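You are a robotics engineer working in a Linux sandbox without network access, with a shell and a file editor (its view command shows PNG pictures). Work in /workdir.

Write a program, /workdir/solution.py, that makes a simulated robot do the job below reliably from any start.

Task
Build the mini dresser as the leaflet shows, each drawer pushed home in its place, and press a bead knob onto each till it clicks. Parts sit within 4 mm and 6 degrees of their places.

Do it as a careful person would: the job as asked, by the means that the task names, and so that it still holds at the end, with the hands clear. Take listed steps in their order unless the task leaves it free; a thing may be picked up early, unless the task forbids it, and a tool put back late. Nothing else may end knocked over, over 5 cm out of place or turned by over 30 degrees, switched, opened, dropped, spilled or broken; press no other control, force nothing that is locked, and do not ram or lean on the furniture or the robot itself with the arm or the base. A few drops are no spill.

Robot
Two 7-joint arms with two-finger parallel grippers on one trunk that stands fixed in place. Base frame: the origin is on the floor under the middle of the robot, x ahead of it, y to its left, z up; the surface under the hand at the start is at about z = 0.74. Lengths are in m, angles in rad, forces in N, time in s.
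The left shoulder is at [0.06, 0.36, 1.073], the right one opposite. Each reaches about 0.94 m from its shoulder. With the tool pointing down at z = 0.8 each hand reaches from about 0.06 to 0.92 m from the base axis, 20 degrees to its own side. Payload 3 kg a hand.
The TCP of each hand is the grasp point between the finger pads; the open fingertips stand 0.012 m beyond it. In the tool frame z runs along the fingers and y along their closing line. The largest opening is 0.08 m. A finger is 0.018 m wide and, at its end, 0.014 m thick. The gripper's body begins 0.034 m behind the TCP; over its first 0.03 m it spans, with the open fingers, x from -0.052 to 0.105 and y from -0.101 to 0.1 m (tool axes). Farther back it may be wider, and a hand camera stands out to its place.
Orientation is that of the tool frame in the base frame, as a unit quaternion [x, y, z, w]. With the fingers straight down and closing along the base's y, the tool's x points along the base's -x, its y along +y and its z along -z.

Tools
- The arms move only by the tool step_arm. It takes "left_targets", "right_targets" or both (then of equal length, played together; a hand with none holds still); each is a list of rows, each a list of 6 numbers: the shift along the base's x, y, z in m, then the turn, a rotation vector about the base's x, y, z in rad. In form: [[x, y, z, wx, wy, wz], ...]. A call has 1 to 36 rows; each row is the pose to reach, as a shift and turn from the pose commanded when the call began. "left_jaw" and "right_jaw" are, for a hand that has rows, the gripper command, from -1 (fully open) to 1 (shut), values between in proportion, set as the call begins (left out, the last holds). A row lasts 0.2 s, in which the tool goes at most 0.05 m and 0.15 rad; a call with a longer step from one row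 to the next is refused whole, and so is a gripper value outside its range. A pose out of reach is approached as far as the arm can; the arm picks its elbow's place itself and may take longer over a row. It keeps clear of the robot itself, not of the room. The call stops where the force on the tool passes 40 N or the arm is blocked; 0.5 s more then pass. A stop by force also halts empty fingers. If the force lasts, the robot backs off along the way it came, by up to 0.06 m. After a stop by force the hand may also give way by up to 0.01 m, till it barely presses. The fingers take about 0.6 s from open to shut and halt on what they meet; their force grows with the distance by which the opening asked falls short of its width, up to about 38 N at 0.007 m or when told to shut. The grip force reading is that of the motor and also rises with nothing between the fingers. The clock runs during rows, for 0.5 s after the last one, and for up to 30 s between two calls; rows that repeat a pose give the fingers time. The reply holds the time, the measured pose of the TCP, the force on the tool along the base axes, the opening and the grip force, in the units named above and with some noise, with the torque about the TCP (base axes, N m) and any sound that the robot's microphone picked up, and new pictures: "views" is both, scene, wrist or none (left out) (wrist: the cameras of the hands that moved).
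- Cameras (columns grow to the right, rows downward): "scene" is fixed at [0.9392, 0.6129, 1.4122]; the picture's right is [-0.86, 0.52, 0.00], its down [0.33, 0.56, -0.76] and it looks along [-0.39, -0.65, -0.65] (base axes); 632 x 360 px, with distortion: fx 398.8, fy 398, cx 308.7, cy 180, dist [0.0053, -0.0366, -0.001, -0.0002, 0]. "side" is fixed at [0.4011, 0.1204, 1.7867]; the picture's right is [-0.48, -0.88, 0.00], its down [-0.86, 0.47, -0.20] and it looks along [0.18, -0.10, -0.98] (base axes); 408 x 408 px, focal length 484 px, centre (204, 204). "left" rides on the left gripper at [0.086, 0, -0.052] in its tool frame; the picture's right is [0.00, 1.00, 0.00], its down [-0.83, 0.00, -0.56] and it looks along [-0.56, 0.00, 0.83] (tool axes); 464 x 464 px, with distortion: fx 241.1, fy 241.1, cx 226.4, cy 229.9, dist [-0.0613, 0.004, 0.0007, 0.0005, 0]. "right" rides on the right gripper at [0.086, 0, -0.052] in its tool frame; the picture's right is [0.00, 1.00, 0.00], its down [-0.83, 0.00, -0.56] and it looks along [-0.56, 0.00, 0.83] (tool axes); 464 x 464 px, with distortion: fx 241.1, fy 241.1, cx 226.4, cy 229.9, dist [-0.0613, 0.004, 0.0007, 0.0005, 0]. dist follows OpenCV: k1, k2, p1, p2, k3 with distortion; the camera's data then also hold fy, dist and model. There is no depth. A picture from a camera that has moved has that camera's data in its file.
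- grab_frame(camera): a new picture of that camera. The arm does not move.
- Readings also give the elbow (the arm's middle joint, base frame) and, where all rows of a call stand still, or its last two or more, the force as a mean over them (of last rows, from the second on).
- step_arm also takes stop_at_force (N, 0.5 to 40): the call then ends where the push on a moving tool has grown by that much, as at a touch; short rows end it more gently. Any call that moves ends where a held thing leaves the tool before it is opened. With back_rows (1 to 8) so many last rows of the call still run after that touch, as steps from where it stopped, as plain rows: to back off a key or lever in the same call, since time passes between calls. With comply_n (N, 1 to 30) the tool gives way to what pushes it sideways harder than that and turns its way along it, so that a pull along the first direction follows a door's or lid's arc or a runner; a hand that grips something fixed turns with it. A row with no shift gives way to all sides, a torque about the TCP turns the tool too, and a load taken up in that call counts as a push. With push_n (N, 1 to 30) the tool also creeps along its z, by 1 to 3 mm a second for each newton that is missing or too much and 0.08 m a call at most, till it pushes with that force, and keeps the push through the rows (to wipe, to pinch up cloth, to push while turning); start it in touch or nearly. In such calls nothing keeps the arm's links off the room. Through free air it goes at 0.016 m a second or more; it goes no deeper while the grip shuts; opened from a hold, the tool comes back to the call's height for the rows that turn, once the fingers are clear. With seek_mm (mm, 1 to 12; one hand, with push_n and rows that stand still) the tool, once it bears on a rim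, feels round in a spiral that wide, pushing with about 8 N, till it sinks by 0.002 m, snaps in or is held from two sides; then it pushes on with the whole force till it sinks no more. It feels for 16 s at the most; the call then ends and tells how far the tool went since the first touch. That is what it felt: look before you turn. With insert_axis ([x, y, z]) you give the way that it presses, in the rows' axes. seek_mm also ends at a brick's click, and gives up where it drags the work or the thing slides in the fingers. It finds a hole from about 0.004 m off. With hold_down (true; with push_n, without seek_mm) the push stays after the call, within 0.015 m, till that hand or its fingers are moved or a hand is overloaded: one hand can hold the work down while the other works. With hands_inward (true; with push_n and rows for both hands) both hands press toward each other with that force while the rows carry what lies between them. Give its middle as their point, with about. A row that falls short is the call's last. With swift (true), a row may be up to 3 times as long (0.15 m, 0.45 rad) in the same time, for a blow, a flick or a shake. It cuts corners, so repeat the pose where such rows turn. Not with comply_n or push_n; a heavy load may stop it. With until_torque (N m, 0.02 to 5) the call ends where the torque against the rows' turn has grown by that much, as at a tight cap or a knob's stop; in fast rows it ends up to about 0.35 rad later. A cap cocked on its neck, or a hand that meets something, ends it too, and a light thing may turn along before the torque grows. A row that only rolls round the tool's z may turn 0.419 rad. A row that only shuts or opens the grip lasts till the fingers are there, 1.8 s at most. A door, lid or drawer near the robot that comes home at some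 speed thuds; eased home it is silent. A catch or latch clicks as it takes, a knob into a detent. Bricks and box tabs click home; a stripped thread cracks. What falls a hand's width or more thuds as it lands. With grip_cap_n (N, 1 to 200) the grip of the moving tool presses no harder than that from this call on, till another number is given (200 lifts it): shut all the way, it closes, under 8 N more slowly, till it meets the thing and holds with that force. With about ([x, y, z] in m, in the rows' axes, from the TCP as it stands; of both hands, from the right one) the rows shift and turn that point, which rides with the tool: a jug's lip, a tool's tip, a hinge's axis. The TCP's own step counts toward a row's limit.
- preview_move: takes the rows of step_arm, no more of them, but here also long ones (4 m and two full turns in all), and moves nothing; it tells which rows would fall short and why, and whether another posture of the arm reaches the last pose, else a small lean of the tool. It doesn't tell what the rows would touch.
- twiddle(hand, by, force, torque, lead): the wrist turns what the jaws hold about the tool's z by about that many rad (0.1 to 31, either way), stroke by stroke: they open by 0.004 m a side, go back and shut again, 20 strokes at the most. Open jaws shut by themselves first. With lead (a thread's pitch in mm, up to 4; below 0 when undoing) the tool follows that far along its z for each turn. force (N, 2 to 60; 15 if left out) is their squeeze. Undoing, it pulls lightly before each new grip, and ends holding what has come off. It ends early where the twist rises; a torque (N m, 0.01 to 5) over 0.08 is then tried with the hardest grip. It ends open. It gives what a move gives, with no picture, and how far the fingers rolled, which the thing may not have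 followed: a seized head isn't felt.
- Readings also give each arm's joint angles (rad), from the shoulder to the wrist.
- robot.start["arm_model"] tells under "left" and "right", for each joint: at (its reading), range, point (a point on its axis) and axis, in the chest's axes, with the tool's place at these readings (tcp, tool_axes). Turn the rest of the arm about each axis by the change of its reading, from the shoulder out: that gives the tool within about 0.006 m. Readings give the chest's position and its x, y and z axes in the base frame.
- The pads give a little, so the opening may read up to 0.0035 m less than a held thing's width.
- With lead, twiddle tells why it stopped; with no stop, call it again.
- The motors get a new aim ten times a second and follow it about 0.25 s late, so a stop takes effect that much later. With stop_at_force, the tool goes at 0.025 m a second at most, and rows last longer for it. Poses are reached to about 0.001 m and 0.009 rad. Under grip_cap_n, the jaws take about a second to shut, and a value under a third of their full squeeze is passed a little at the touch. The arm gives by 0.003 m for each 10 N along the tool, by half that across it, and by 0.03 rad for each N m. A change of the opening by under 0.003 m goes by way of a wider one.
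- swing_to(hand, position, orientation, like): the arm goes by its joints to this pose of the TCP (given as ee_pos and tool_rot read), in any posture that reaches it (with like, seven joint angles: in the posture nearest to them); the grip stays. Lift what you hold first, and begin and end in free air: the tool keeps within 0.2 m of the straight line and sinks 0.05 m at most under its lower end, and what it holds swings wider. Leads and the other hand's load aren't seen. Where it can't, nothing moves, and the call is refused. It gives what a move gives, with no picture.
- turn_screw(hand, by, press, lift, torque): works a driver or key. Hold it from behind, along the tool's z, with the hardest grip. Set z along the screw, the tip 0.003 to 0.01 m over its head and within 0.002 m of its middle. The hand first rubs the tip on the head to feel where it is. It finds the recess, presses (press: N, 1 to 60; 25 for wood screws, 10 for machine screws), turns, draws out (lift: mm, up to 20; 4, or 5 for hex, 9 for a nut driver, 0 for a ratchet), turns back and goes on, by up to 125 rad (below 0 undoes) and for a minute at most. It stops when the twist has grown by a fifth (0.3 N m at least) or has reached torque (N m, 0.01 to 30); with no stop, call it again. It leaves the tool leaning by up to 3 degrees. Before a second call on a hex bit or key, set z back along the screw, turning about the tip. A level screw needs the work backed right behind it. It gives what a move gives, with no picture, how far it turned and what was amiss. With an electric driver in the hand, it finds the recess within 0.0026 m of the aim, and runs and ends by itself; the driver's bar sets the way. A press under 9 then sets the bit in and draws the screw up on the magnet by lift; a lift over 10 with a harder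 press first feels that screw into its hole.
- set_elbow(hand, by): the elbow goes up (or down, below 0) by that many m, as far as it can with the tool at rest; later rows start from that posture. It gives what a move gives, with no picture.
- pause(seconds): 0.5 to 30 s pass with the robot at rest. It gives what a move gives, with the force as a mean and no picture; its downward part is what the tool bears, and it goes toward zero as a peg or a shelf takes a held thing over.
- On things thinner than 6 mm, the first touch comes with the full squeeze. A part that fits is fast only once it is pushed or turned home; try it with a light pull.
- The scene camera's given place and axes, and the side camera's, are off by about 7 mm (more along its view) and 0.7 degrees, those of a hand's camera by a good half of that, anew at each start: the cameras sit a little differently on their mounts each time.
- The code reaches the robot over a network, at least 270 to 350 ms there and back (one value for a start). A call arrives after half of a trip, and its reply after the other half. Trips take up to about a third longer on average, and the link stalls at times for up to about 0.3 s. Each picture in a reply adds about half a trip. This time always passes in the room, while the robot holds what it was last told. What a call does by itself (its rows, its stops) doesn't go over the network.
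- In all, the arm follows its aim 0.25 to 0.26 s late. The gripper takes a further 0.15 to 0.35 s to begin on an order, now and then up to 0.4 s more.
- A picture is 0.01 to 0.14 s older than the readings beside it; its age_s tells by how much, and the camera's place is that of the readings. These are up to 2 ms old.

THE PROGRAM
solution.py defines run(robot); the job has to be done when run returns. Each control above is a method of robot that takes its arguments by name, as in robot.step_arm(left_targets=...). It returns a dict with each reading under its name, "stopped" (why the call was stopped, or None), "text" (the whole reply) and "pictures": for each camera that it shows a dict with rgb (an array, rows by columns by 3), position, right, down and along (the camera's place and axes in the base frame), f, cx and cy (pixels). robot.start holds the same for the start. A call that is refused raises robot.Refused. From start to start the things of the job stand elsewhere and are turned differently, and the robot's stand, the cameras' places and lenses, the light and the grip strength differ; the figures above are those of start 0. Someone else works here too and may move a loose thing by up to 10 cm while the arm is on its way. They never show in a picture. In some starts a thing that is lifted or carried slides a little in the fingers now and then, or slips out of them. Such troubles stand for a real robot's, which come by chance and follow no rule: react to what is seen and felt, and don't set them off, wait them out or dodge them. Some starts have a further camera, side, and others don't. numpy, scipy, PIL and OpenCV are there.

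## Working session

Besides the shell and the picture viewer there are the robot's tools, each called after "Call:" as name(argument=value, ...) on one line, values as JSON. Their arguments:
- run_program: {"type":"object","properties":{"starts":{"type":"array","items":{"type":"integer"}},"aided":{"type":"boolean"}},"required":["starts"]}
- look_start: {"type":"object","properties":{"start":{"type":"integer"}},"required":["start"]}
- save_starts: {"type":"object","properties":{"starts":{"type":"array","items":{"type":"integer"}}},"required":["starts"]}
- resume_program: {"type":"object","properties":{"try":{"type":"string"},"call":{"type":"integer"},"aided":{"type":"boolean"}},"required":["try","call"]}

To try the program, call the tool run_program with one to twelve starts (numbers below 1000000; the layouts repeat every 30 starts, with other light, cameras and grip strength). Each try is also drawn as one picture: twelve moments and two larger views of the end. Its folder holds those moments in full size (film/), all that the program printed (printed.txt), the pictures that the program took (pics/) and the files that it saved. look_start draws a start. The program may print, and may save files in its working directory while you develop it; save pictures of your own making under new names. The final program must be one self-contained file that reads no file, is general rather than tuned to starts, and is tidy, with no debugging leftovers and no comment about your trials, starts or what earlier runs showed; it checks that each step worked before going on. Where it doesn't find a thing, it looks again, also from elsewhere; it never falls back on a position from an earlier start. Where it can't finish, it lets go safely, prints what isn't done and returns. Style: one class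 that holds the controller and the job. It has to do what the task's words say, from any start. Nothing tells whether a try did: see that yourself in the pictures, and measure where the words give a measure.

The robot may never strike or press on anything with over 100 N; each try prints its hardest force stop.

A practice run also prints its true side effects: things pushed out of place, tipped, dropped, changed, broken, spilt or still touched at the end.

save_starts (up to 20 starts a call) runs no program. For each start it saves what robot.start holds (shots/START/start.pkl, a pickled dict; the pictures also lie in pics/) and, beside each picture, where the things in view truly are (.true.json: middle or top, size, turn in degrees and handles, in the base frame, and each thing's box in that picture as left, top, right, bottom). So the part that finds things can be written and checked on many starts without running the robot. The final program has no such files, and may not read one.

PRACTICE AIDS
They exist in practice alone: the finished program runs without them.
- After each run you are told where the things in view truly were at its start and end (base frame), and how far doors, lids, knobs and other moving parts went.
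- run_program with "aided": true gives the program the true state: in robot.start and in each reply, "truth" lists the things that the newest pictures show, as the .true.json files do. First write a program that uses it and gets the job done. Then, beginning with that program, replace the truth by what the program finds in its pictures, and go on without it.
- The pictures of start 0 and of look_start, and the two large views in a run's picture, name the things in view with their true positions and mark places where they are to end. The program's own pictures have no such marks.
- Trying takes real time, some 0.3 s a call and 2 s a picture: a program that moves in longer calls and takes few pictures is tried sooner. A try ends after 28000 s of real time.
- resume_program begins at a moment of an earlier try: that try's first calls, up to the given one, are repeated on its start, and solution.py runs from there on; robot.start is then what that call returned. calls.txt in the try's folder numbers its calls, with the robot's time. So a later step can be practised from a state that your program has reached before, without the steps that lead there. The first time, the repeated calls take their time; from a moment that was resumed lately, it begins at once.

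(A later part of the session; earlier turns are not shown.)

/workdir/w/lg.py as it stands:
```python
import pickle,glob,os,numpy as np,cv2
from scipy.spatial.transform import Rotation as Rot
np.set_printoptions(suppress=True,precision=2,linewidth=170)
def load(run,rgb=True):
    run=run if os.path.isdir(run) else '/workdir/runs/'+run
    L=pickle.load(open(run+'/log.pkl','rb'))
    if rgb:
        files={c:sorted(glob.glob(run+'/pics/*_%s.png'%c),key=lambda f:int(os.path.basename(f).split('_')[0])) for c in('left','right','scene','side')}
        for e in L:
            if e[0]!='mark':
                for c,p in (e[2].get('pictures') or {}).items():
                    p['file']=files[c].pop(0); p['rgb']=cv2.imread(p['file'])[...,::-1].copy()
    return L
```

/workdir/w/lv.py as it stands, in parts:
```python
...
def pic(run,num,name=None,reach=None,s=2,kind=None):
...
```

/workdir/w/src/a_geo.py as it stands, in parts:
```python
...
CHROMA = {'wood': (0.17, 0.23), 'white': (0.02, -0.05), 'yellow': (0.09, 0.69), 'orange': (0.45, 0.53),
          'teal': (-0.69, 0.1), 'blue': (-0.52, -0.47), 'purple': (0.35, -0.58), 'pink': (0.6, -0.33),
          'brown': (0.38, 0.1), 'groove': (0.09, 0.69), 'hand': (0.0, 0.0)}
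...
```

```bash
cd /workdir/w && sed -n 471,912p src/d_robot.py
```

```text
                return True
            if not self.creep(raised(hand.pose, -min(short, 4)), 7, 90):
                break
        self.move(hand, self.bearing(hand, raised(target, height + 4)), pace=10)
        return False

    def release(self, hand, lift=50):
        self.open(hand, hand.clear)
        self.move(hand, raised(hand.aim, lift), pace=25)

    def back_off(self, opening):
        """Lets go at the dresser's front and draws the left hand straight back."""
        self.open(self.left, max(opening, self.left.opening + 4))
        self.move(self.left, moved(self.left.aim, -30 * MM * self.plinth.pose[:3, 0]), pace=15)

    def set_down(self, hand, target, height=22):
        """Puts the load down gently from a height, on whatever it meets first."""
        part = hand.load
        self.travel(hand, self.bearing(hand, raised(target, height)))
        if not self.feel(hand, self.bearing(hand, raised(target, 5)), 3, 3):
            self.feel(hand, self.bearing(hand, raised(target, -2)), 3, 1.3)
        self.release(hand)
        part.pose = target

    def confirm(self, part, views, play):
        """Checks that a part sits in its place; play is the freedom that it has there."""
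        if not (self.fit(part, views, play, (2.5, 1.5, 1.5), 0.6 * FOUND) or self.fit(part, views, play)):
            part.loose, part.doubted = part.doubted, True
            raise RuntimeError(f'the {part.name} is not seen in its place')
        if (apart(self.seat(part), part.pose) > (3, 4)).any():
            raise RuntimeError(f'the {part.name} is not home')

    # ------------------------------------------------------------ the steps

    @staticmethod
    def nudges(step):
        """Offsets to try in turn, in two directions."""
        return step * np.array([(0, 0), (0, 0), (0, 1), (0, -1), (-1, 0), (1, 0), (-1, 1), (-1, -1), (1, 1), (1, -1),
                                (-2, 0), (2, 0), (0, 2), (0, -2)])

    def park(self):
        self.travel(self.right, self.plinth.pose @ tool(self.suited(-40, -130), -300, 190))

    def stand_guard(self):
        """Puts the right hand where its camera sees the dresser from the side."""
        self.travel(self.right, viewpoint(self.site(0, 0, 45), 410, self.suited(72, 55), self.suited(27, 33)), 80)

    def carry_panel(self, pose):
        """Carries a panel slowly and just clear of the racks and the plinth, so that it has no way to fall."""
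        hand = self.left
        for rise in 2, 6, 10, 15:
            if not self.travel(hand, self.bearing(hand, pose), stop_at_force=3):
                return
            self.gauge(hand, self.watch())
            pose = raised(pose, rise)
            self.move(hand, self.bearing(hand, moved(pose, gap(pose, hand.load.pose)[:3] * (1, 1, 0))), pace=8)
        raise RuntimeError(f'something is in the way of the {hand.load.name}')

    def stand_panel(self, part):
        hand = self.left
        grips = ([tool(self.suited(25, 42), 0, 35, 180, self.suited(0, -10))] if part.name == 'back panel'
                 else [tool(-12, 0, 35, 0, tilt) for tilt in (self.suited(6, 14), 0)])
        self.stand_guard()
        self.pick(hand, part, lambda _: [(grip, 5, 24) for grip in grips], 24, at(y=-30))
        self.carry_panel(self.seat(part) @ at(x=-14, z=20))
        for shift in self.nudges(0.9):
            self.gauge(hand, self.watch())
            if self.lower(self.seat(part) @ at(*shift), 18, 2):
                self.release(hand, 55)
                return self.confirm(part, self.watch(), (1.5, 1, 1, 1.5, 1, 1))
        raise RuntimeError(f'the {part.name} does not go into its groove')

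    def bay(self, part, views):
        """A shelf's or drawer's seat, centred between the two uprights as they stand."""
        seat, sway = self.seat(part), []
        for name in 'middle panel', 'left panel' if part.seat[1, 3] > 0 else 'right panel':
            panel = self.kit[name]
            self.fit(panel, views, (0.5, 0.7, 0, 0.7, 0, 0.4), (3, 1.5, 1.5))
            front = np.array([-40 * MM, 0, part.seat[2, 3] - panel.seat[2, 3]])
            sway.append(apply(inverse(self.seat(panel)) @ panel.pose, front)[1] / MM)
        self.mark('sway', part.name, sway)  #DBG
        return seat @ at(y=np.clip(np.mean(sway), -2, 2))

    def entered(self, part):
        """Whether a shelf or drawer already lies in its bay, short of home."""
        x, y, z, *turn = offset(self.seat(part), part.pose)
        return self.left.load is not part and not part.loose and x > -42 and max(abs(y), abs(z), *np.abs(turn)) < 5

    def shelf_grips(self, part):
        """Grips at an end, the far one first if the shelf is close to the robot; then others, to pick it up at all."""
        yaws = (0, 180) if (part.pose[0, 0] > 0) == (part.pose[0, 3] > 0.49) else (180, 0)
        slope = abs(part.pose[2, 1])
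        grips = [at(yaw=yaw) @ tool(-37.5, 0, 4, 0, tilt) for yaw in yaws for tilt in (14, 11, 8)]
        grips = [grip for grip in grips if slope < 0.05 and (part.pose @ grip)[2, 3] > self.floor() + 12 * MM]
        heading = at(yaw=np.arctan2(-part.pose[0, 1], part.pose[1, 1]) / DEG)
        grips += [inverse(part.pose) @ moved(heading @ tool(0, 0, 4 - 27 * slope, yaw, tilt), apply(part.pose, x * X))
                  for tilt in (0, 25, -25) for x in np.array([0, -16, 16, -30, 30]) * MM for yaw in yaws]
        return [(grip, 54 * np.sqrt(1 - slope ** 2) + 5 * slope, 66) for grip in grips]

    def enter_shelf(self, part):
        hand = self.left
        self.pick(hand, part, self.shelf_grips, 15)
        if hand.hold[0, 0] > 0:
            self.turn_model(hand)
        if (apart(part.pose @ tool(-37.5, 0, 4, 0, 11), hand.pose) > 6).any():
            x, y, _ = apply(inverse(self.plinth.pose) @ part.pose, part.corners).T / MM
            clear = moved(hand.aim, -max(x.max() + 58, 0) * (np.abs(y).min() < 70) * MM * self.plinth.pose[:3, 0])
            self.move(hand, clear, raised(clear, 30), pace=12)
            self.set_down(hand, part.stand @ at(yaw=0 if part.stand[:3, 0] @ part.pose[:3, 0] > 0 else 180), 75)
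            raise RuntimeError(f'the {part.name} had to be laid down for a better grip')
        self.stand_guard()
        self.travel(hand, self.bearing(hand, self.seat(part) @ at(x=-100, z=4)))
        for dz, dy in self.nudges(1.2):
            views = self.watch()
            self.gauge(hand, views)
            bay = self.bay(part, views) @ at(0, dy, 2.5 + dz)
            self.move(hand, self.bearing(hand, bay @ at(x=-88)), pace=10)
            self.feel(hand, self.bearing(hand, bay @ at(x=-22)), 4, 4)
            self.mark('enter', part.name, offset(self.seat(part), part.pose), hand.force)  #DBG
            if offset(bay, part.pose)[0] > -25:
                self.move(hand, raised(hand.aim, -1.7 - dz), pace=1.5)
                return self.back_off(68)
            self.move(hand, self.bearing(hand, bay @ at(x=-100)), pace=15)
        raise RuntimeError(f'the {part.name} does not go onto its rails')

    def slide_shelf(self, part):
        hand = self.left
        if not self.entered(part):
            self.enter_shelf(part)
        self.travel(hand, self.seat(part) @ tool(-95, 0, 7.5, 0, 22), 10)
        self.move(hand, self.seat(part) @ tool(-59, 0, 7.5, 0, 22), pace=7, stop_at_force=4)
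        self.creep(self.seat(part) @ tool(-55.3, 0, 7.5, 0, 22), 2)
        self.move(hand, self.seat(part) @ tool(-100, 0, 25, 0, 22), pace=25)
        part.pose = self.seat(part)
        self.confirm(part, self.watch(), (3, 0.7, 0.5, 0.5, 0.5, 1))

    def top_grips(self, part):
        grips = [(tool(0, 0, 20, yaw), 13 if yaw % 180 else 44, 36 if yaw % 180 else 68) for yaw in (0, 90, 180, 270)]
        return sorted(grips, key=lambda grip: abs(coordinates(part.pose @ grip[0], -70)[3] + 60) - 2 * grip[1])

    def orient_top(self, part):
        """Shows the top's underside to the right camera, to learn on which side its back groove runs."""
        hand = self.left
        yaw = coordinates(hand.aim, -70)[3]
        for lean in 38, 50:
            self.travel(hand, self.plinth.pose @ tool(-145, 25, 75, np.clip(90 * round(yaw / 90), -180, 0), 0, -lean))
            view = self.look(self.right)
            self.fit(part, [view], (5, 5, 5, 2, 2, 2))
            back, front = (shade(view, part.pose, [(x + dx, y, -6) for dx in (-1.5, 0, 1.5)
                                                   for y in (-40, -30, -20, 20, 30, 40)]) for x in (41.5, -41.5))
            self.mark('under', back, front)  #DBG
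            if min(back, front) < 0.85 * max(back, front):
                break
        else:
            raise RuntimeError('the grooves under the top are not seen')
        if back > front:
            self.turn_model(hand)

    def panel_tops(self, views):
        """The top's seat, centred on the panels' upper edges as they stand."""
        shifts = []
        for panel in self.parts('panel'):
            self.fit(panel, views, (0.7, 0.7, 0.3, 1, 0.5, 0.4), (4, 2, 1.5))
            edge = panel.rest * MM * Z
            shifts.append((apply(panel.pose, edge) - apply(self.seat(panel), edge))[:2])
        self.mark('tops', np.array(shifts) / MM)  #DBG
        return moved(self.seat(self.kit['top']), np.r_[(np.min(shifts, 0) + np.max(shifts, 0)) / 2, 0])

    def fit_top(self, part):
        hand = self.left
        self.travel(self.right, viewpoint(self.site(-145, 10, 60), 330, self.suited(105, 85), 45), 80)
        self.pick(hand, part, self.top_grips, 25)
        self.orient_top(part)
        self.stand_guard()
        self.travel(hand, self.bearing(hand, self.seat(part) @ at(z=30)))
        for shift in self.nudges(1.0):
            views = self.watch()
            self.gauge(hand, views)
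            if self.lower(self.panel_tops(views) @ at(*shift), 12, 1.2):
                self.release(hand, 50)
                return self.confirm(part, self.watch(), (2, 2, 1.5, 1.5, 1.5, 1.5))
        raise RuntimeError('the top does not go onto the panels')

    def orient_knob(self, part, view):
        """Turns a bead's model so that its hole is at the right end, if the picture shows an end well."""
        eye = unit(offset(part.pose, view.camera)[:3])
        if abs(eye[0]) > 0.45:
            ring = [(8.5 * np.sign(eye[0]), np.cos(angle), np.sin(angle)) for angle in np.arange(8) * 45 * DEG]
            inner, outer = (shade(view, part.pose, np.array(ring) * (1, radius, radius)) for radius in (0.8, 3.8))
            self.mark('hole', part.name, inner / outer, eye[0])  #DBG
            if (inner < 0.6 * outer) != (eye[0] > 0):
                part.pose = part.pose @ at(yaw=180)
                self.fit(part, [view], (2, 2, 0, 0, 0, 3))
            part.oriented = True

    def stand_by(self):
        """Puts the left hand beside the dresser, leaning towards its front."""
        hand = self.left
        if abs(coordinates(hand.aim, -70)[3] - FRONT[0]) > 60 or coordinates(hand.aim, -70)[4] < 20:
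            self.travel(hand, self.plinth.pose @ tool(-110, 30, 205, FRONT[0]))
            self.travel(hand, self.plinth.pose @ tool(-110, 30, 190, *FRONT))
        self.travel(hand, self.plinth.pose @ at(self.suited(-40, -100), 290, 130, 22) @ tool(0, 0, 0, *FRONT))

    def loose_grips(self, part):
        """The right hand's grips on a drawer or a bead, those that need the least leaning and turning first."""
        if part.paint == 'brown':
            grips = [(tool(2, 0, 6.5, yaw), 16, 40) for yaw in (0, 180)]
            grips += [(tool(0, 0, 6.5, yaw), 17, 40) for yaw in (90, -90) if part.oriented]
            skew = offset(part.pose, self.plinth.pose)[5]
            last = [(tool(0, 0, 6.5, skew + yaw), 18.5, 40) for yaw in (0, 90, -90)]
        else:
            grips = [(tool(0, 0, 4, yaw), 52, 76) for yaw in (0, 180)]
            grips += [(tool(-35, 0, 17, yaw), 5, 26) for yaw in (90, -90)]
            last = [(tool(*wall, yaw + turn), 3, 22) for turn in (0, 180)
                    for *wall, yaw in ((44, 0, 10, -90), (5, 24.5, 10, 0), (5, -24.5, 10, 0))]

        def turning(grip):
            now, then = (abs(coordinates(pose @ grip[0], 70)[3] - 15) for pose in (part.pose, self.plinth.pose))
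            return max(now, then) if part.oriented else now

        leans = self.suited(-14, 0), 18, 29, -28, -42
        return [(grip @ at(pitch=-lean), *rest) for choice in (grips, last) for lean in leans
                for grip, *rest in sorted(choice, key=turning)]

    def shift(self, target, part):
        self.stand_by()
        self.pick(self.right, part, self.loose_grips, 12)
        self.set_down(self.right, target, 12)

    def make_way(self, part):
        """Moves a drawer that stands in front of this one aside, so that none is carried over another."""
        for other in self.parts('drawer') if not part.handled else ():
            x, y, _ = gap(part.pose, other.pose)[:3] / MM
            aside = copy(other)
            aside.pose = moved(other.pose, -90 * MM * Y)
            if x < -60 and abs(y) < 55 and clearance([aside], self.around(other)) > 15 * MM:
                self.attempt(partial(self.shift, aside.pose), other)

    def pass_over(self, part):
        """The right hand brings a part in front of the dresser and, if it can, turns it straight."""
        hand = self.right
        self.stand_by()
        self.pick(hand, part, self.loose_grips, 14, at(x=30 if part.paint == 'brown' else 0))
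        for yaw in 0, 90, -90, 180:
            spots = [self.plinth.pose @ at(x, y, part.rest - self.plinth.rest, yaw) for x, y in HANDOVERS]
            for spot in sorted(spots, key=lambda spot: -min(self.room(hand, self.bearing(hand, spot), 80), 15)):
                if self.can_work(hand, self.bearing(hand, spot), hand.clear, part):
                    self.set_down(hand, spot)
                    return self.park()
        raise RuntimeError(f'there is no free place for the {part.name}')

    def enter_drawer(self, part):
        hand = self.left
        self.pass_over(part)
        self.pick(hand, part, lambda _: [(tool(-35, 0, 4, *FRONT), 54, 80)], 15)
        self.travel(hand, self.bearing(hand, self.seat(part) @ at(x=-112, z=3)))
        for dz, dy in self.nudges(1.0):
            view = self.look(hand)
            self.register(view)
            if (self.gauge(hand, [view]) > (9, 9)).any():
                raise RuntimeError(f'the {part.name} has slid in the fingers')
            bay = self.bay(part, [view]) @ at(0, dy, 2.4 + dz)
            self.move(hand, self.bearing(hand, bay @ at(x=-96)), pace=10)
            self.feel(hand, self.bearing(hand, bay @ at(x=-22)), 4, 4)
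            self.mark('enter', part.name, offset(self.seat(part), part.pose), hand.force)  #DBG
            if offset(bay, part.pose)[0] > -30:
                self.back_off(68)
                return bay @ at(0, -dy, -2.4 - dz)
            self.move(hand, self.bearing(hand, bay @ at(x=-112)), pace=15)
        raise RuntimeError(f'the {part.name} does not go into its bay')

    def face(self, part):
        """A picture of the dresser's front, around a part's place."""
        _, y, z = part.seat[:3, 3] / MM
        view = self.look(self.left, self.plinth.pose @ tool(-150, y, 10 + 0.8 * z, *FRONT))
        self.register(view)
        return view

    def insert_drawer(self, part):
        """Slides a drawer in by its front plate, then steers it home by its peg."""
        hand = self.left
        bay = self.bay(part, [self.face(part)]) if self.entered(part) else self.enter_drawer(part)
        pinch = tool(-52.5, 0, 3.3, *FRONT)
        self.travel(hand, bay @ at(-34) @ pinch, 16)
        self.move(hand, bay @ at(-11) @ pinch, pace=6, stop_at_force=4)
        self.creep(bay @ at(-8) @ pinch, 2.5)
        self.open(hand, 0)
        bay = raised(bay, gap(bay @ pinch, hand.pose)[2] / MM + 0.3)
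        for dy in 0, 0.6, -0.6, 1.2, -1.2, 0, 1.8, -1.8:
            self.creep(bay @ at(-0.3, dy) @ pinch, 2.5)
            reached = hand.pose @ inverse(pinch)
            self.mark('home', part.name, dy, offset(bay, reached), hand.force, hand.opening)  #DBG
            if offset(bay, reached)[0] > -2:
                break
            self.move(hand, moved(hand.aim, -3 * MM * bay[:3, 0]), pace=1.5)
        self.back_off(14)
        part.pose = self.seat(part) @ at(offset(bay, reached)[0])
        self.confirm(part, [self.face(part)], (2, 0.7, 0.3, 0.3, 0.5, 1))

    def thread_knob(self, part):
        """Fetches a bead and feels for the peg with its hole. Returns the bead's place on the peg."""
        hand, drawer = self.left, self.kit[part.name.replace('knob', 'drawer')]
        self.pass_over(part)
        self.pick(hand, part, lambda _: [(KNOB_GRIP, 16, 40)] if part.oriented else [], 12)
        for count, (dz, dy) in enumerate(self.nudges(0.8)):
            if count % 5 == 0:
                self.travel(hand, self.bearing(hand, self.seat(part) @ at(x=-75)))
                view = self.look(hand)
                self.register(view)
                self.fit(drawer, [view], (1.5, 1, 0.1, 0, 0, 0.7), (4, 2, 1.5))
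                if (self.gauge(hand, [view]) > (3, 8)).any():
                    raise RuntimeError(f'the {part.name} has slid in the fingers')
            peg = self.seat(part) @ at(0, offset(self.seat(part), drawer.pose @ at(x=-44))[1] + dy, dz)
            self.move(hand, self.bearing(hand, peg @ at(x=-10.5)), pace=15)
            if self.creep(self.bearing(hand, peg @ at(x=-3)), 2.5):
                return peg
            self.mark('peg', part.name, offset(self.seat(part), part.pose), (dy, dz), hand.force, self.clicked)  #DBG
            self.move(hand, moved(hand.aim, offset(part.pose, peg @ at(x=-11))[0] * MM * peg[:3, 0]), pace=3)
        self.move(hand, self.bearing(hand, self.seat(part) @ at(x=-40)), pace=20)
        raise RuntimeError(f'the {part.name} does not go onto its peg')

    def regrip_knob(self, part):
        """Takes hold of a bead that already sits on its peg, and pushes it and the drawer back to their places."""
        hand = self.left
        self.fit(part, [self.face(part)], (5, 0.7, 0.3, 0, 0.5, 1), (12, 6, 3, 1.5))
        goal = part.pose @ KNOB_GRIP
        self.travel(hand, moved(goal, -25 * MM * part.pose[:3, 0]), 22)
        self.move(hand, moved(goal, -4 * MM * part.pose[:3, 0]), pace=4, stop_at_force=3)
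        self.trim(hand, goal)
        self.open(hand, 0)
        if abs(hand.opening - 16) > 3:
            part.loose = True
            self.back_off(21)
            raise RuntimeError(f'the {part.name} is not on its peg')
        self.take(hand, part, goal, 21)
        clicked, self.clicked = self.clicked, False
        self.creep(self.bearing(hand, self.seat(part)), 5)
        self.clicked |= clicked

    def press_knob(self, part):
        """Presses a bead onto its peg, a little harder each time, till it clicks."""
        hand = self.left
        if self.entered(part):
            self.regrip_knob(part)
            peg = self.seat(part)
        else:
            self.clicked = False
            peg = self.thread_knob(part)
        for force, (dz, dy) in zip((5, 7, 7, 9, 9, 11), self.nudges(0.6)):
            self.creep(self.bearing(hand, peg @ at(8, dy, dz)), force)
            self.mark('peg', part.name, offset(self.seat(part), part.pose), (dy, dz), hand.force, self.clicked)  #DBG
            if self.clicked:
                break
            self.move(hand, moved(hand.aim, -2 * MM * peg[:3, 0]), pace=2)
        self.trim(hand, self.bearing(hand, part.pose @ at(y=offset(part.pose, self.seat(part))[1])))
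        self.back_off(21)
        part.pose = self.seat(part)
        if not self.clicked:
            raise RuntimeError(f'the {part.name} has not clicked')
        self.confirm(part, [self.face(part)], (3, 0.7, 0.3, 0, 0.5, 1))

    # ------------------------------------------------------------ the job

    def attempt(self, step, part):
        """Runs a step till it works, and gives up sooner if the part cannot be got hold of. Returns whether it did."""
        part.stalls = 0
        for count in range(ATTEMPTS):
            try:
                self.mark('step', part.name, count)  #DBG
                for hand in self.hands:
                    self.unwind(hand)
                step(part)
                return True
            except (RuntimeError, self.robot.Refused) as setback:
                print(f'{part.name}: {setback}')
                self.mark('setback', part.name, str(setback))  #DBG
            part.stalls += 1
            if part.stalls > STALLS:
                break
            self.let_go('top' in self.built)
        self.let_go(True)
        return False

    def add(self, step, part):
        """Builds a part in, unless that is done. Returns whether it is in its place."""
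        if part.name not in self.built and self.attempt(step, part):
            self.built.append(part.name)
        return part.name in self.built

    def let_go(self, unload):
        """Frees the hands after a setback; a load goes back to where it was taken from."""
        for hand in self.hands:
            with suppress(RuntimeError, self.robot.Refused):
                if hand.load and (unload or hand.load.loose):
                    self.set_down(hand, hand.source, 60)

    def parts(self, kind):
        return [part for part in self.kit.values() if part.name.endswith(kind)]

    def assemble(self):
        self.survey()
        self.find_carcass()
        for step, kind in (self.stand_panel, 'panel'), (self.slide_shelf, 'shelf'), (self.fit_top, 'top'):
            for part in self.parts(kind):
                if not self.add(step, part):
                    return
        self.stand_by()
        self.search(self.right, self.parts('drawer') + self.parts('knob'),
                    [viewpoint(self.site(*point), distance, 0, -12) for point, distance in (
                        ((-55, -240, 0), 260), ((-40, -335, -10), 190), ((-110, -335, -10), 190))])
        for part in 2 * self.parts('drawer'):
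            self.make_way(part)
            self.add(self.insert_drawer, part)
        for part, drawer in 2 * list(zip(self.parts('knob'), self.parts('drawer'))):
            if drawer.name in self.built:
                self.add(self.press_knob, part)

    def run(self):
        try:
            self.assemble()
        except (RuntimeError, self.robot.Refused) as setback:
            print(setback)
        for hand in self.hands if self.plinth.pose is not None else ():
            with suppress(RuntimeError, self.robot.Refused):
                turn = coordinates(hand.aim, -70 * hand.side)[3:]
                self.travel(hand, self.plinth.pose @ tool(self.suited(-40, -110), 280 * hand.side, 190, *turn))
        missing = [name for name in list(self.kit)[1:] if name not in self.built]
        print('Not done: ' + ', '.join(missing) if missing else 'The dresser is built.')

    def mark(self, *what):  #DBG
        self.robot.mark(*what)  #DBG

    def note(self, kind, part, before, score, views):  #DBG
        self.mark(kind, part.name, before, part.pose, score, [view.number for view in views], {other.name: other.pose for other in self.around()})  #DBG


def run(robot):
    robot = _Rec(robot)  #DBG
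    try: DresserBuilder(robot).run()  #DBG
    finally: robot.save()  #DBG
    return  #DBG
    DresserBuilder(robot).run()
```

```bash
cd /workdir/w && python lv.py 027_start223 '^top' -f | tail -22; cat ../runs/027_start223/printed.txt; ls ../runs/027_start223/pics | tail -12; cat t25.py
```

```text
   fit top 0.67 v[57, 58] seat [-0.2 -0.1 15.2 0.9 0.4 -0.1] 
   slid top [0.9 1.8 -5.1 2.3 -0.3 -0.0]
   fit back panel 0.37 v[57, 58] seat [0.7 -0.3 -0.1 -0.2 -0.2 -0.1] 
   fit right panel 0.76 v[57, 58] seat [-0.2 -0.9 -0.2 -0.0 -0.0 -0.2] 
   fit middle panel 0.51 v[57, 58] seat [-0.4 -0.1 0.4 -0.1 -0.5 -0.4] 
   fit left panel 0.44 v[57, 58] seat [0.8 0.6 -0.1 -0.1 -0.0 -0.2] 
   tops [[0.0 0.4] [-0.2 -0.9] [-0.9 -0.0] [0.8 0.6]]
   lower top [1.0 -1.2 5.6 -0.2 -0.1 0.4] [0.5 0.1 0.2]
   creep [4.0 0.0 -0.0] [-0.2 0.1 0.5]
   creep [4.1 0.0 -0.0] [-1.9 0.4 -0.3]
   creep [4.0 0.0 -0.0] [-1.9 -0.0 1.2]
   creep [1.3 -1.1 0.4] [0.4 1.0 0.1]
   creep [0.9 -0.1 0.2] [1.1 0.3 0.2]
   creep [0.7 -0.0 0.3] [-0.3 -0.4 0.4]
   creep [-0.5 -0.1 0.4] [1.2 -0.3 0.2]
   lower top [0.7 -1.1 -0.4 0.1 0.4 0.4] [0.3 0.0 1.6]
   fit plinth 0.83 v[59] seat [0.0 0.0 0.0 0.0 0.0 0.0] 
   fit top 0.74 v[59, 60] seat [0.4 -0.5 -0.3 -0.2 0.3 0.4] 
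   spot teal drawer 0.68 v[61] at [8.5 -154.6 2.6 0.0 0.0 0.3] 
   spot orange drawer 0.66 v[61] at [-116.8 -154.7 3.1 0.0 0.0 0.1] 
   spot blue drawer 0.88 v[61] at [8.6 -245.1 1.8 0.0 0.0 0.0] 
   spot pink drawer 0.50 v[62] at [-116.7 -244.9 3.5 0.0 0.0 -0.0] 
top: the top slipped out of the fingers
could not find the pink knob, teal knob, orange knob, blue knob
Not done: pink drawer, teal drawer, orange drawer, blue drawer, pink knob, teal knob, orange knob, blue knob
312_right.json
312_right.png
314_right.json
314_right.png
316_right.json
316_right.png
318_right.json
318_right.png
320_right.json
320_right.png
323_right.json
323_right.png
# offline search for a fallen part in the views after a given setback
from lv import *
import time
run,name,pat=sys.argv[1:4]
L=load(run,False); views=[]; state=None; cur=[]; others=None
for e in L:
    if e[0]!='mark': continue
    a=e[2]
    if a[0] in('fit','spot'): others=a[6]
    if a[0]=='step': cur=[]
    if a[0]=='view': cur.append(a[1])
    if a[0]=='setback' and a[1]==name and pat in a[2]: break
K=make_kit()
for k,p in others.items(): K[k].pose=p
P=K['plinth'].pose; it=K[name]; it.handled=True; oth=[k for k in K.values() if k.pose is not None and k is not it]
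ims=[]
for n in cur:
    V,_,_=pic(run,n); out=[]
    for lv_ in eval(sys.argv[4]):
        sc,pose=spot(it,V,oth,P[2,3]+(lv_-18)*MM); out.append((sc,pose))
        print(n,lv_,'%.2f'%sc,offset(P,pose) if pose is not None else '')
    it.pose=max(out,key=lambda o:o[0])[1]
    ims.append((draw(V,[it],oth,s=1) if it.pose is not None else V.raw)[::-1,::-1,::-1])
cv2.imwrite('a.png',np.vstack([np.hstack((ims+[0*ims[0]]*6)[i:i+3]) for i in (0,3)]))
```

```bash
cd /workdir/w && python lv.py 027_start224 'left shelf' -f | cut -c1-220 | head -90
```

```text
#168 step left shelf 0
   fit left shelf 0.86 v[42] at [13.7 334.9 -5.5 0.1 0.1 179.9] 
   fit plinth 0.06 v[43] seat [0.0 0.0 0.0 0.0 0.0 0.0] 
   fit left shelf 0.02 v[43, 44] seat [-104.0 0.5 5.3 -0.1 2.5 -0.2] 
   fit left shelf 0.01 v[43, 44] seat [-93.7 0.8 -8.0 0.3 -3.1 -0.2] 
   fit left shelf 0.03 v[43, 44] seat [-94.2 0.8 -16.4 -0.1 5.8 -0.2] 
   fit left shelf 0.06 v[43, 44] seat [-108.0 0.8 -22.4 0.2 -0.6 -0.3] 
   fit left shelf 0.02 v[43, 44] seat [-94.3 0.5 -4.7 -0.1 11.9 -0.1] 
   fit left shelf 0.03 v[43, 44] seat [-93.5 0.5 -15.3 0.4 7.6 -0.2] 
   fit left shelf 0.05 v[43, 44] seat [-91.1 0.7 -21.7 -0.5 8.3 -0.2] 
   fit left shelf 0.08 v[43, 44] seat [-101.7 -0.3 -29.6 -0.2 3.4 0.0] 
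   fit left shelf 0.01 v[43, 44] seat [-93.6 0.3 8.7 -0.2 -6.4 -0.3] 
   fit left shelf 0.01 v[43, 44] seat [-101.5 2.0 -1.0 -0.2 -10.3 -0.6] 
   fit left shelf 0.04 v[43, 44] seat [-87.6 0.5 -13.3 0.0 -11.1 -1.2] 
   fit left shelf 0.05 v[43, 44] seat [-112.5 0.5 -16.7 0.2 -4.4 -0.3] 
   fit left shelf 0.01 v[43, 44] seat [-70.7 2.6 -5.9 -0.9 4.1 -3.1] 
   setback left shelf the left shelf is not seen in the fingers
#181 step left shelf 1
   fit plinth 0.06 v[45] seat [0.0 0.0 0.0 0.0 0.0 0.0] 
   fit left shelf 0.02 v[45, 46] seat [-101.7 1.3 4.6 -0.1 2.5 -0.1] 
   fit left shelf 0.02 v[45, 46] seat [-94.2 0.9 -8.6 0.0 -3.7 -0.1] 
   fit left shelf 0.03 v[45, 46] seat [-93.1 0.9 -17.2 -0.2 5.2 -0.3] 
   fit left shelf 0.07 v[45, 46] seat [-106.2 1.0 -23.2 0.0 -1.0 -0.1] 
   fit left shelf 0.02 v[45, 46] seat [-98.5 1.0 -2.4 -0.1 10.6 0.0] 
   fit left shelf 0.04 v[45, 46] seat [-94.5 0.8 -15.9 -0.2 6.3 -0.3] 
   fit left shelf 0.06 v[45, 46] seat [-88.7 1.1 -23.7 -0.9 6.5 0.1] 
   fit left shelf 0.08 v[45, 46] seat [-101.6 0.1 -29.5 -0.2 3.5 -0.0] 
   fit left shelf 0.01 v[45, 46] seat [-96.7 -0.1 9.5 -0.1 -6.2 0.1] 
   fit left shelf 0.01 v[45, 46] seat [-100.5 2.0 -0.4 0.0 -9.6 -0.9] 
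   fit left shelf 0.04 v[45, 46] seat [-86.8 0.8 -13.8 0.1 -11.5 -0.7] 
   fit left shelf 0.05 v[45, 46] seat [-109.2 0.7 -18.2 0.2 -5.2 -0.5] 
   fit left shelf 0.01 v[45, 46] seat [-70.6 2.7 -5.0 -1.0 2.9 -2.9] 
   setback left shelf the left shelf is not seen in the fingers
#183 step left shelf 2
   fit plinth 0.06 v[47] seat [0.0 0.0 0.0 0.0 0.0 0.0] 
   fit left shelf 0.02 v[47, 48] seat [-104.0 0.6 5.4 0.0 2.3 0.2] 
   fit left shelf 0.01 v[47, 48] seat [-93.5 0.8 -7.7 0.2 -2.3 -0.1] 
   fit left shelf 0.05 v[47, 48] seat [-88.0 0.7 -20.9 -0.6 2.2 -0.3] 
   fit left shelf 0.07 v[47, 48] seat [-108.4 0.6 -22.2 0.1 -0.5 -0.3] 
   fit left shelf 0.02 v[47, 48] seat [-92.3 0.6 -2.8 -0.1 8.6 -0.2] 
   fit left shelf 0.04 v[47, 48] seat [-94.6 0.6 -16.0 -0.3 6.2 -0.3] 
   fit left shelf 0.05 v[47, 48] seat [-92.0 0.8 -21.2 -0.5 8.4 -0.2] 
   fit left shelf 0.08 v[47, 48] seat [-107.5 0.5 -26.6 0.1 4.5 -0.2] 
   fit left shelf 0.01 v[47, 48] seat [-93.4 0.5 8.8 -0.1 -6.7 0.1] 
   fit left shelf 0.00 v[47, 48] seat [-103.0 1.7 0.6 -0.2 -9.0 -0.2] 
   fit left shelf 0.04 v[47, 48] seat [-86.9 0.7 -13.7 -0.2 -11.6 -0.9] 
   fit left shelf 0.04 v[47, 48] seat [-109.2 -0.0 -17.0 0.1 -7.0 -0.2] 
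   fit left shelf 0.01 v[47, 48] seat [-70.9 3.8 -6.7 -0.7 5.3 -2.1] 
   setback left shelf the left shelf is not seen in the fingers
#185 step left shelf 3
   fit plinth 0.06 v[49] seat [0.0 0.0 0.0 0.0 0.0 0.0] 
   fit left shelf 0.02 v[49, 50] seat [-101.5 1.2 4.6 -0.1 2.4 -0.1] 
   fit left shelf 0.01 v[49, 50] seat [-96.1 1.4 -7.2 0.2 -2.4 0.1] 
   fit left shelf 0.03 v[49, 50] seat [-93.5 1.0 -16.8 -0.0 5.5 -0.0] 
   fit left shelf 0.07 v[49, 50] seat [-103.7 0.4 -24.5 -0.3 -1.5 -0.0] 
   fit left shelf 0.02 v[49, 50] seat [-93.7 0.4 -2.4 -0.1 8.6 -0.2] 
   fit left shelf 0.04 v[49, 50] seat [-94.1 0.6 -16.3 -0.3 6.0 -0.5] 
   fit left shelf 0.06 v[49, 50] seat [-88.8 0.8 -23.6 -0.6 6.7 -0.1] 
   fit left shelf 0.09 v[49, 50] seat [-102.7 0.1 -29.0 -0.0 3.6 0.2] 
   fit left shelf 0.01 v[49, 50] seat [-96.8 -0.0 9.7 -0.0 -6.5 0.3] 
   fit left shelf 0.01 v[49, 50] seat [-101.9 1.8 -0.6 0.2 -8.3 -0.5] 
   fit left shelf 0.04 v[49, 50] seat [-87.3 0.9 -13.8 -0.3 -11.4 -0.6] 
   fit left shelf 0.04 v[49, 50] seat [-108.5 -0.3 -17.1 -0.1 -7.5 -0.4] 
   fit left shelf 0.01 v[49, 50] seat [-70.9 3.4 -5.7 -0.7 3.9 -1.8] 
   setback left shelf the left shelf is not seen in the fingers
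#187 step left shelf 4
   fit plinth 0.06 v[51] seat [0.0 0.0 0.0 0.0 0.0 0.0] 
   fit left shelf 0.02 v[51, 52] seat [-103.8 0.5 5.1 -0.1 2.7 -0.2] 
   fit left shelf 0.02 v[51, 52] seat [-94.1 0.9 -8.8 0.1 -4.2 -0.1] 
   fit left shelf 0.03 v[51, 52] seat [-91.0 0.6 -17.8 -0.2 5.1 -0.2] 
   fit left shelf 0.06 v[51, 52] seat [-104.0 0.4 -24.3 -0.5 -1.4 0.1] 
   fit left shelf 0.02 v[51, 52] seat [-93.7 0.6 -2.6 -0.0 8.8 -0.0] 
   fit left shelf 0.04 v[51, 52] seat [-94.4 0.8 -16.2 -0.4 5.9 -0.1] 
   fit left shelf 0.05 v[51, 52] seat [-89.9 0.7 -22.3 -0.6 7.9 0.0] 
   fit left shelf 0.09 v[51, 52] seat [-107.5 0.6 -26.6 -0.2 4.5 -0.4] 
   fit left shelf 0.01 v[51, 52] seat [-93.5 0.7 9.1 -0.0 -7.1 0.2] 
   fit left shelf 0.00 v[51, 52] seat [-101.3 1.8 -0.3 0.3 -9.3 -0.6] 
   fit left shelf 0.04 v[51, 52] seat [-86.9 0.7 -13.6 0.1 -11.3 -1.1] 
   fit left shelf 0.05 v[51, 52] seat [-111.1 0.4 -18.1 0.2 -3.6 -0.5] 
   fit left shelf 0.01 v[51, 52] seat [-70.6 3.0 -5.5 -1.1 3.5 -3.0] 
   setback left shelf the left shelf is not seen in the fingers
#189 step left shelf 5
   fit plinth 0.06 v[53] seat [0.0 0.0 0.0 0.0 0.0 0.0] 
   fit left shelf 0.01 v[53, 54] seat [-93.1 0.6 2.9 -0.1 1.3 0.1] 
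   fit left shelf 0.01 v[53, 54] seat [-96.3 1.2 -7.0 0.2 -2.4 0.1] 
   fit left shelf 0.04 v[53, 54] seat [-91.2 0.6 -18.6 -0.5 4.0 -0.4] 
   fit left shelf 0.07 v[53, 54] seat [-105.0 0.9 -23.9 0.1 -1.2 0.1] 
   fit left shelf 0.02 v[53, 54] seat [-97.6 0.1 -4.9 -0.0 13.5 0.4] 
   fit left shelf 0.03 v[53, 54] seat [-93.2 0.4 -15.7 0.3 7.3 -0.1] 
   fit left shelf 0.05 v[53, 54] seat [-89.1 0.7 -23.3 -0.6 7.0 -0.1] 
```

```bash
cd /workdir/w && cat > t30.py <<'E'
from lv import *
ims=[]
for run,ns in (('027_start224',(41,42,43,44)),('027_start223',(61,62,63,64))):
    row=[]
    for n in ns:
        V,_,_=pic(run,n); row.append(V.raw[::-1,::-1,::-1])
        logs=np.log(cv2.GaussianBlur(V.rgb,(0,0),0.7)+4); ch=logs[...,:2]-logs[...,1:]
        w=(np.abs(ch-CHROMA['wood'])<0.11).all(2)
        print(run,n,'wooden %.3f'%w.mean(),np.round(np.median(ch[w],0),3).tolist(),'level %.0f'%V.level, np.round(np.median(ch.reshape(-1,2),0),3).tolist())
    ims.append(np.hstack(row))
cv2.imwrite('a.png',np.vstack(ims))
E
python t30.py
```

```text
027_start224 41 wooden 0.151 [0.14900000393390656, 0.1679999977350235] level 141 [0.01600000075995922, -0.08100000023841858]
027_start224 42 wooden 0.443 [0.17399999499320984, 0.22699999809265137] level 140 [0.08299999684095383, 0.07800000160932541]
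027_start224 43 wooden 0.488 [0.17900000512599945, 0.23399999737739563] level 116 [0.164000004529953, 0.210999995470047]
027_start224 44 wooden 0.155 [0.15199999511241913, 0.1720000058412552] level 142 [0.014999999664723873, -0.07900000363588333]
027_start223 61 wooden 0.013 [0.09300000220537186, 0.16599999368190765] level 135 [-0.13099999725818634, -0.09099999815225601]
027_start223 62 wooden 0.008 [0.08399999886751175, 0.14800000190734863] level 128 [-0.14499999582767487, -0.1340000033378601]
027_start223 63 wooden 0.007 [0.08699999749660492, 0.15800000727176666] level 143 [-0.16699999570846558, -0.14000000059604645]
027_start223 64 wooden 0.007 [0.10400000214576721, 0.23999999463558197] level 128 [-0.11400000005960464, -0.050999999046325684]
```

View /workdir/w/a.png

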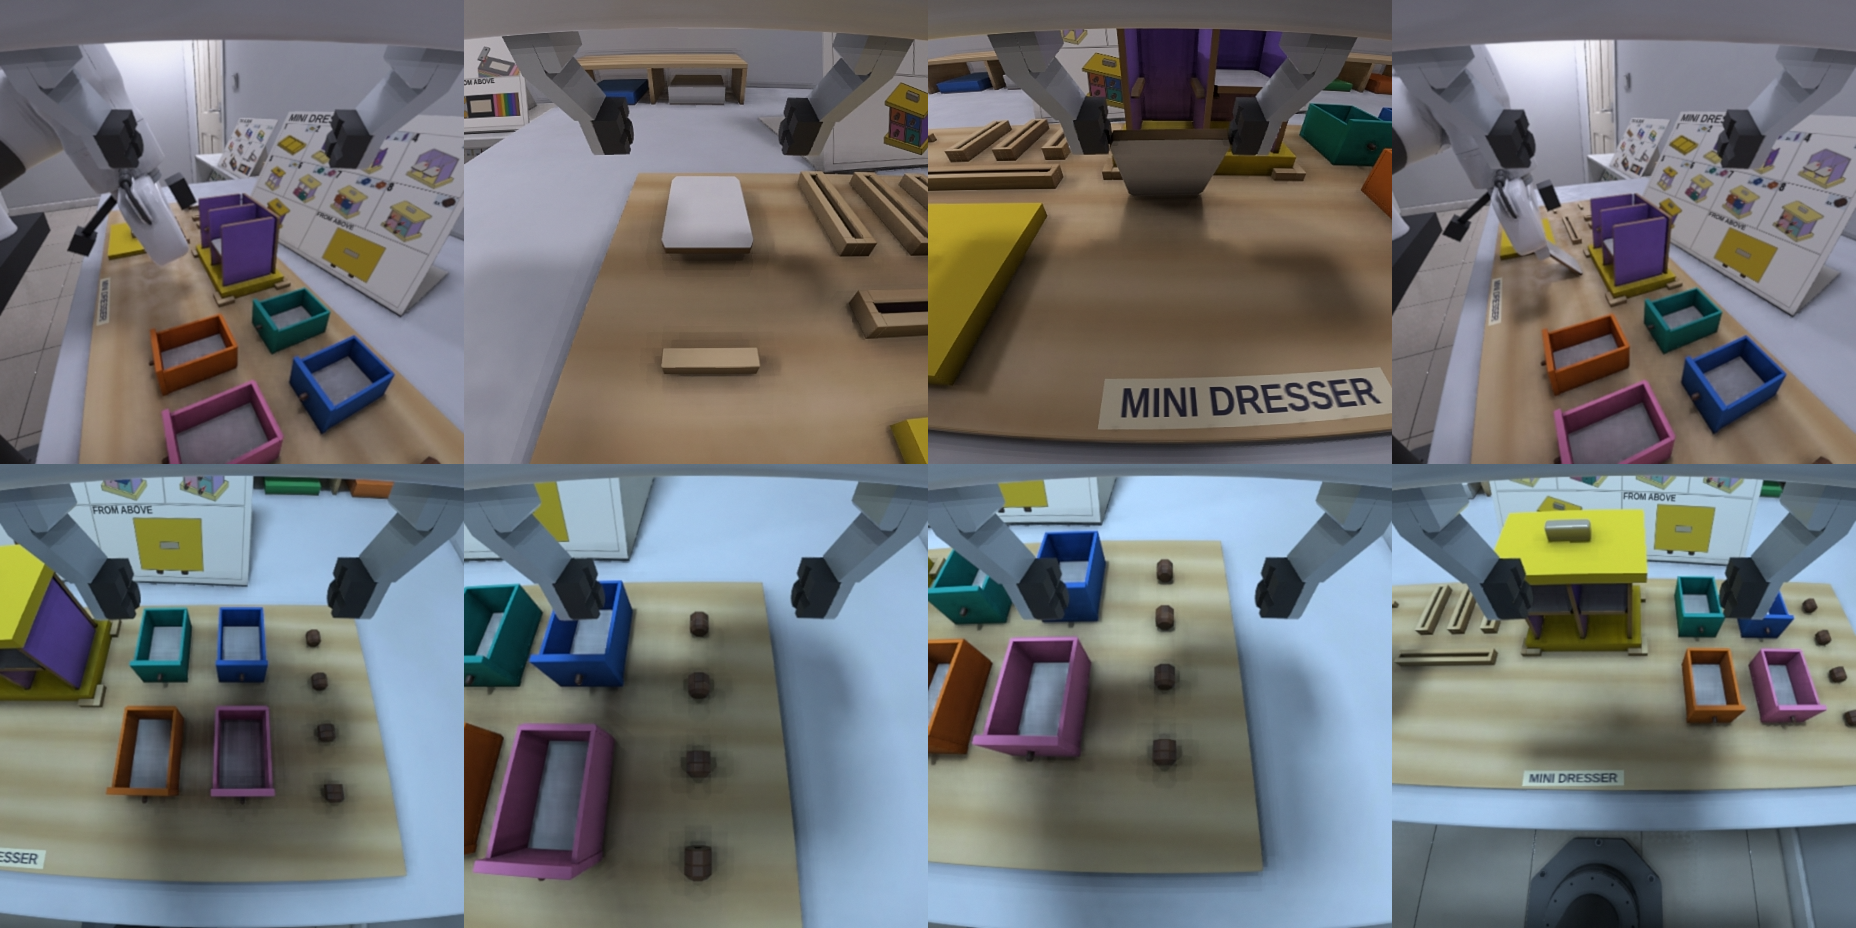

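```bash
cd /workdir/w && ls ../shots | wc -l; ls ../shots | tr '\n' ' '; echo; ls ../runs | wc -l; cat vt.py; ls ../shots/0; ls ../shots/0/pics
```

```text
30
0 1 10 11 12 13 14 15 16 17 18 19 2 20 21 22 23 24 25 26 27 28 29 3 4 5 6 7 8 9 
121
from lg import *
for _f in('a_geo','b_kit','c_fit'): exec(compile(open('/workdir/w/src/%s.py'%_f).read(),_f,'exec'))
def views(run):
    L=load(run); out=[]; tag='start'; O=None; last=None
    for e in L:
        if e[0]=='mark':
            if e[2][0]=='tag': tag=e[2][1]
            if e[2][0]=='O': O=e[2][1]
            continue
        if 'time_s' in e[2]: last=e[2]
        for c,p in (e[2].get('pictures') or {}).items():
            v=develop(p); v.hand=c; v.tag=tag; v.truth=e[2].get('truth'); v.raw=p['rgb']; v.last=last; v.file=p['file']; out.append(v)
    return out,O
def draw(v,items,others=[],s=3,reach=None,crop=True):
    im=cv2.resize(v.raw,None,fx=s,fy=s,interpolation=cv2.INTER_CUBIC); allp=[]
    for it in items:
        loc,px,n,cnt=find_edges(v,it,[o for o in others+items if o is not it],reach or 1.5)
        if not len(loc): continue
        q=project(v,apply(it.pose,loc)); allp.append(q)
        for a,b in zip(q,px):
            cv2.circle(im,tuple(((a+.5)*s*16-8).astype(int)),12,(255,0,0),-1,cv2.LINE_AA,4)
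            if reach: cv2.circle(im,tuple(((b+.5)*s*16-8).astype(int)),12,(0,255,255),-1,cv2.LINE_AA,4)
    return im
def ortho(v,o,a,b,ra,rb,res=0.2):
    A,B=np.meshgrid(np.arange(ra[0],ra[1],res),np.arange(rb[0],rb[1],res))
    uv=project(v,(np.array(o)+MM*(A[...,None]*np.array(a)+B[...,None]*np.array(b))).reshape(-1,3)).reshape(*A.shape,2).astype(np.float32)
    im=cv2.remap(v.raw,uv,None,cv2.INTER_CUBIC)
    for t in np.arange(np.ceil(ra[0]/10)*10,ra[1],10):
        u=int(round((t-ra[0])/res)); im[::5,u:u+1]=255; cv2.putText(im,'%d'%t,(u+1,10),0,0.35,(255,0,0),1)
    for t in np.arange(np.ceil(rb[0]/10)*10,rb[1],10):
        u=int(round((t-rb[0])/res)); im[u:u+1,::5]=255; cv2.putText(im,'%d'%t,(1,u-1),0,0.35,(255,0,0),1)
    return im
def save(n,im): cv2.imwrite(n,np.ascontiguousarray(im[...,::-1]))
def calib(vv,pl,others=[],sp=None):
    spread=np.r_[[4*MM]*3,[0.8*DEG]*3,20*MM,20*MM,2*MM,0,0,5*DEG] if sp is None else sp
    x=np.zeros(12); P0=pl.pose.copy()
    for reach in(16,8,4,2,1.5):
        pl.pose=P0@twist(x[6:])
        for v in vv: v.camera=v.given@twist(x[:6])
        E=[find_edges(v,pl,others,reach) for v in vv]
        def mis(x):
            P=P0@twist(x[6:]); C=twist(x[:6])
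            return np.concatenate([((project(v,apply(P,e[0]),v.given@C)-e[1])*e[2]).sum(1) for v,e in zip(vv,E)])
        x=solve(mis,spread,x,max(0.3,reach/5))
    pl.pose=P0@twist(x[6:]); r=mis(x)
    return x,r,E
def cviews(n):
    vs,O=views('012_start%s'%n); cors=pickle.load(open('/workdir/w/cors.pkl','rb'))
    vs=[v for v in vs if v.hand in('left','right')]
    for v in vs: v.camera=v.given@cors[str(n),v.hand][0]
    return vs,O,cors[str(n),'left'][1]

def truekit(O,P,vs):
    K=make_kit(); K['plinth'].pose=P; o=frame(O+[0,0,.748])
    for n,a in{'back panel':at(-65,190,57,90),'right panel':at(25,140,57),'middle panel':at(25,190,57),'left panel':at(25,240,57),'right shelf':at(-110,335,11.5),'left shelf':at(15,335,11.5),
        'pink drawer':at(-117,-245,21),'teal drawer':at(8,-155,21),'orange drawer':at(-117,-155,21),'blue drawer':at(8,-245,21),
        'pink knob':at(-153.5,-335,8.1),'teal knob':at(-93.5,-335,8.1),'orange knob':at(-33.5,-335,8.1),'blue knob':at(26.5,-335,8.1)}.items(): K[n].pose=o@a
    t=[t for v in vs for t in v.truth or [] if t['name']=='dresser top'][0]
    K['top'].pose=at(t['centre'][0]*1e3,t['centre'][1]*1e3,754,t['yaw']+90)
    for v in vs:
        h=copy(hand_shape(round(1e3*v.last[v.hand+'_gripper_width']))); h.pose=v.given@inverse(MOUNT); v.blind=[h]
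    return K
pics
start.pkl
000_left.json
000_left.png
000_left.true.json
000_right.json
000_right.png
000_right.true.json
000_scene.json
000_scene.png
000_scene.true.json
000_side.json
000_side.png
000_side.true.json
```

Call:
save_starts(starts=[1000,1001,1002,1003,1004,1005,1006,1007,1008,1009,1010,1011,1012,1013,1014,1015,1016,1017,1018,1019])

```text
shots/1000: start.pkl, pics/000_scene.true.json, pics/000_right.true.json, pics/000_left.true.json, pics/000_side.true.json
shots/1001: start.pkl, pics/000_scene.true.json, pics/000_right.true.json, pics/000_left.true.json, pics/000_side.true.json
shots/1002: start.pkl, pics/000_scene.true.json, pics/000_right.true.json, pics/000_left.true.json, pics/000_side.true.json
shots/1003: start.pkl, pics/000_scene.true.json, pics/000_right.true.json, pics/000_left.true.json, pics/000_side.true.json
shots/1004: start.pkl, pics/000_scene.true.json, pics/000_right.true.json, pics/000_left.true.json, pics/000_side.true.json
shots/1005: start.pkl, pics/000_scene.true.json, pics/000_right.true.json, pics/000_left.true.json, pics/000_side.true.json
shots/1006: start.pkl, pics/000_scene.true.json, pics/000_right.true.json, pics/000_left.true.json, pics/000_side.true.json
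shots/1007: start.pkl, pics/000_scene.true.json, pics/000_right.true.json, pics/000_left.true.json, pics/000_side.true.json
shots/1008: start.pkl, pics/000_scene.true.json, pics/000_right.true.json, pics/000_left.true.json, pics/000_side.true.json
shots/1009: start.pkl, pics/000_scene.true.json, pics/000_right.true.json, pics/000_left.true.json, pics/000_side.true.json
shots/1010: start.pkl, pics/000_scene.true.json, pics/000_right.true.json, pics/000_left.true.json, pics/000_side.true.json
shots/1011: start.pkl, pics/000_scene.true.json, pics/000_right.true.json, pics/000_left.true.json, pics/000_side.true.json
shots/1012: start.pkl, pics/000_scene.true.json, pics/000_right.true.json, pics/000_left.true.json, pics/000_side.true.json
shots/1013: start.pkl, pics/000_scene.true.json, pics/000_right.true.json, pics/000_left.true.json, pics/000_side.true.json
shots/1014: start.pkl, pics/000_scene.true.json, pics/000_right.true.json, pics/000_left.true.json, pics/000_side.true.json
shots/1015: start.pkl, pics/000_scene.true.json, pics/000_right.true.json, pics/000_left.true.json, pics/000_side.true.json
shots/1016: start.pkl, pics/000_scene.true.json, pics/000_right.true.json, pics/000_left.true.json, pics/000_side.true.json
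shots/1017: start.pkl, pics/000_scene.true.json, pics/000_right.true.json, pics/000_left.true.json, pics/000_side.true.json
shots/1018: start.pkl, pics/000_scene.true.json, pics/000_right.true.json, pics/000_left.true.json, pics/000_side.true.json
shots/1019: start.pkl, pics/000_scene.true.json, pics/000_right.true.json, pics/000_left.true.json, pics/000_side.true.json
```

Call:
save_starts(starts=[1020,1021,1022,1023,1024,1025,1026,1027,1028,1029,1030,1031,1032,1033,1034,1035,1036,1037,1038,1039])

```text
shots/1020: start.pkl, pics/000_scene.true.json, pics/000_right.true.json, pics/000_left.true.json, pics/000_side.true.json
shots/1021: start.pkl, pics/000_scene.true.json, pics/000_right.true.json, pics/000_left.true.json, pics/000_side.true.json
shots/1022: start.pkl, pics/000_scene.true.json, pics/000_right.true.json, pics/000_left.true.json, pics/000_side.true.json
shots/1023: start.pkl, pics/000_scene.true.json, pics/000_right.true.json, pics/000_left.true.json, pics/000_side.true.json
shots/1024: start.pkl, pics/000_scene.true.json, pics/000_right.true.json, pics/000_left.true.json, pics/000_side.true.json
shots/1025: start.pkl, pics/000_scene.true.json, pics/000_right.true.json, pics/000_left.true.json, pics/000_side.true.json
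shots/1026: start.pkl, pics/000_scene.true.json, pics/000_right.true.json, pics/000_left.true.json, pics/000_side.true.json
shots/1027: start.pkl, pics/000_scene.true.json, pics/000_right.true.json, pics/000_left.true.json, pics/000_side.true.json
shots/1028: start.pkl, pics/000_scene.true.json, pics/000_right.true.json, pics/000_left.true.json, pics/000_side.true.json
shots/1029: start.pkl, pics/000_scene.true.json, pics/000_right.true.json, pics/000_left.true.json, pics/000_side.true.json
shots/1030: start.pkl, pics/000_scene.true.json, pics/000_right.true.json, pics/000_left.true.json, pics/000_side.true.json
shots/1031: start.pkl, pics/000_scene.true.json, pics/000_right.true.json, pics/000_left.true.json, pics/000_side.true.json
shots/1032: start.pkl, pics/000_scene.true.json, pics/000_right.true.json, pics/000_left.true.json, pics/000_side.true.json
shots/1033: start.pkl, pics/000_scene.true.json, pics/000_right.true.json, pics/000_left.true.json, pics/000_side.true.json
shots/1034: start.pkl, pics/000_scene.true.json, pics/000_right.true.json, pics/000_left.true.json, pics/000_side.true.json
shots/1035: start.pkl, pics/000_scene.true.json, pics/000_right.true.json, pics/000_left.true.json, pics/000_side.true.json
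shots/1036: start.pkl, pics/000_scene.true.json, pics/000_right.true.json, pics/000_left.true.json, pics/000_side.true.json
shots/1037: start.pkl, pics/000_scene.true.json, pics/000_right.true.json, pics/000_left.true.json, pics/000_side.true.json
shots/1038: start.pkl, pics/000_scene.true.json, pics/000_right.true.json, pics/000_left.true.json, pics/000_side.true.json
shots/1039: start.pkl, pics/000_scene.true.json, pics/000_right.true.json, pics/000_left.true.json, pics/000_side.true.json
```

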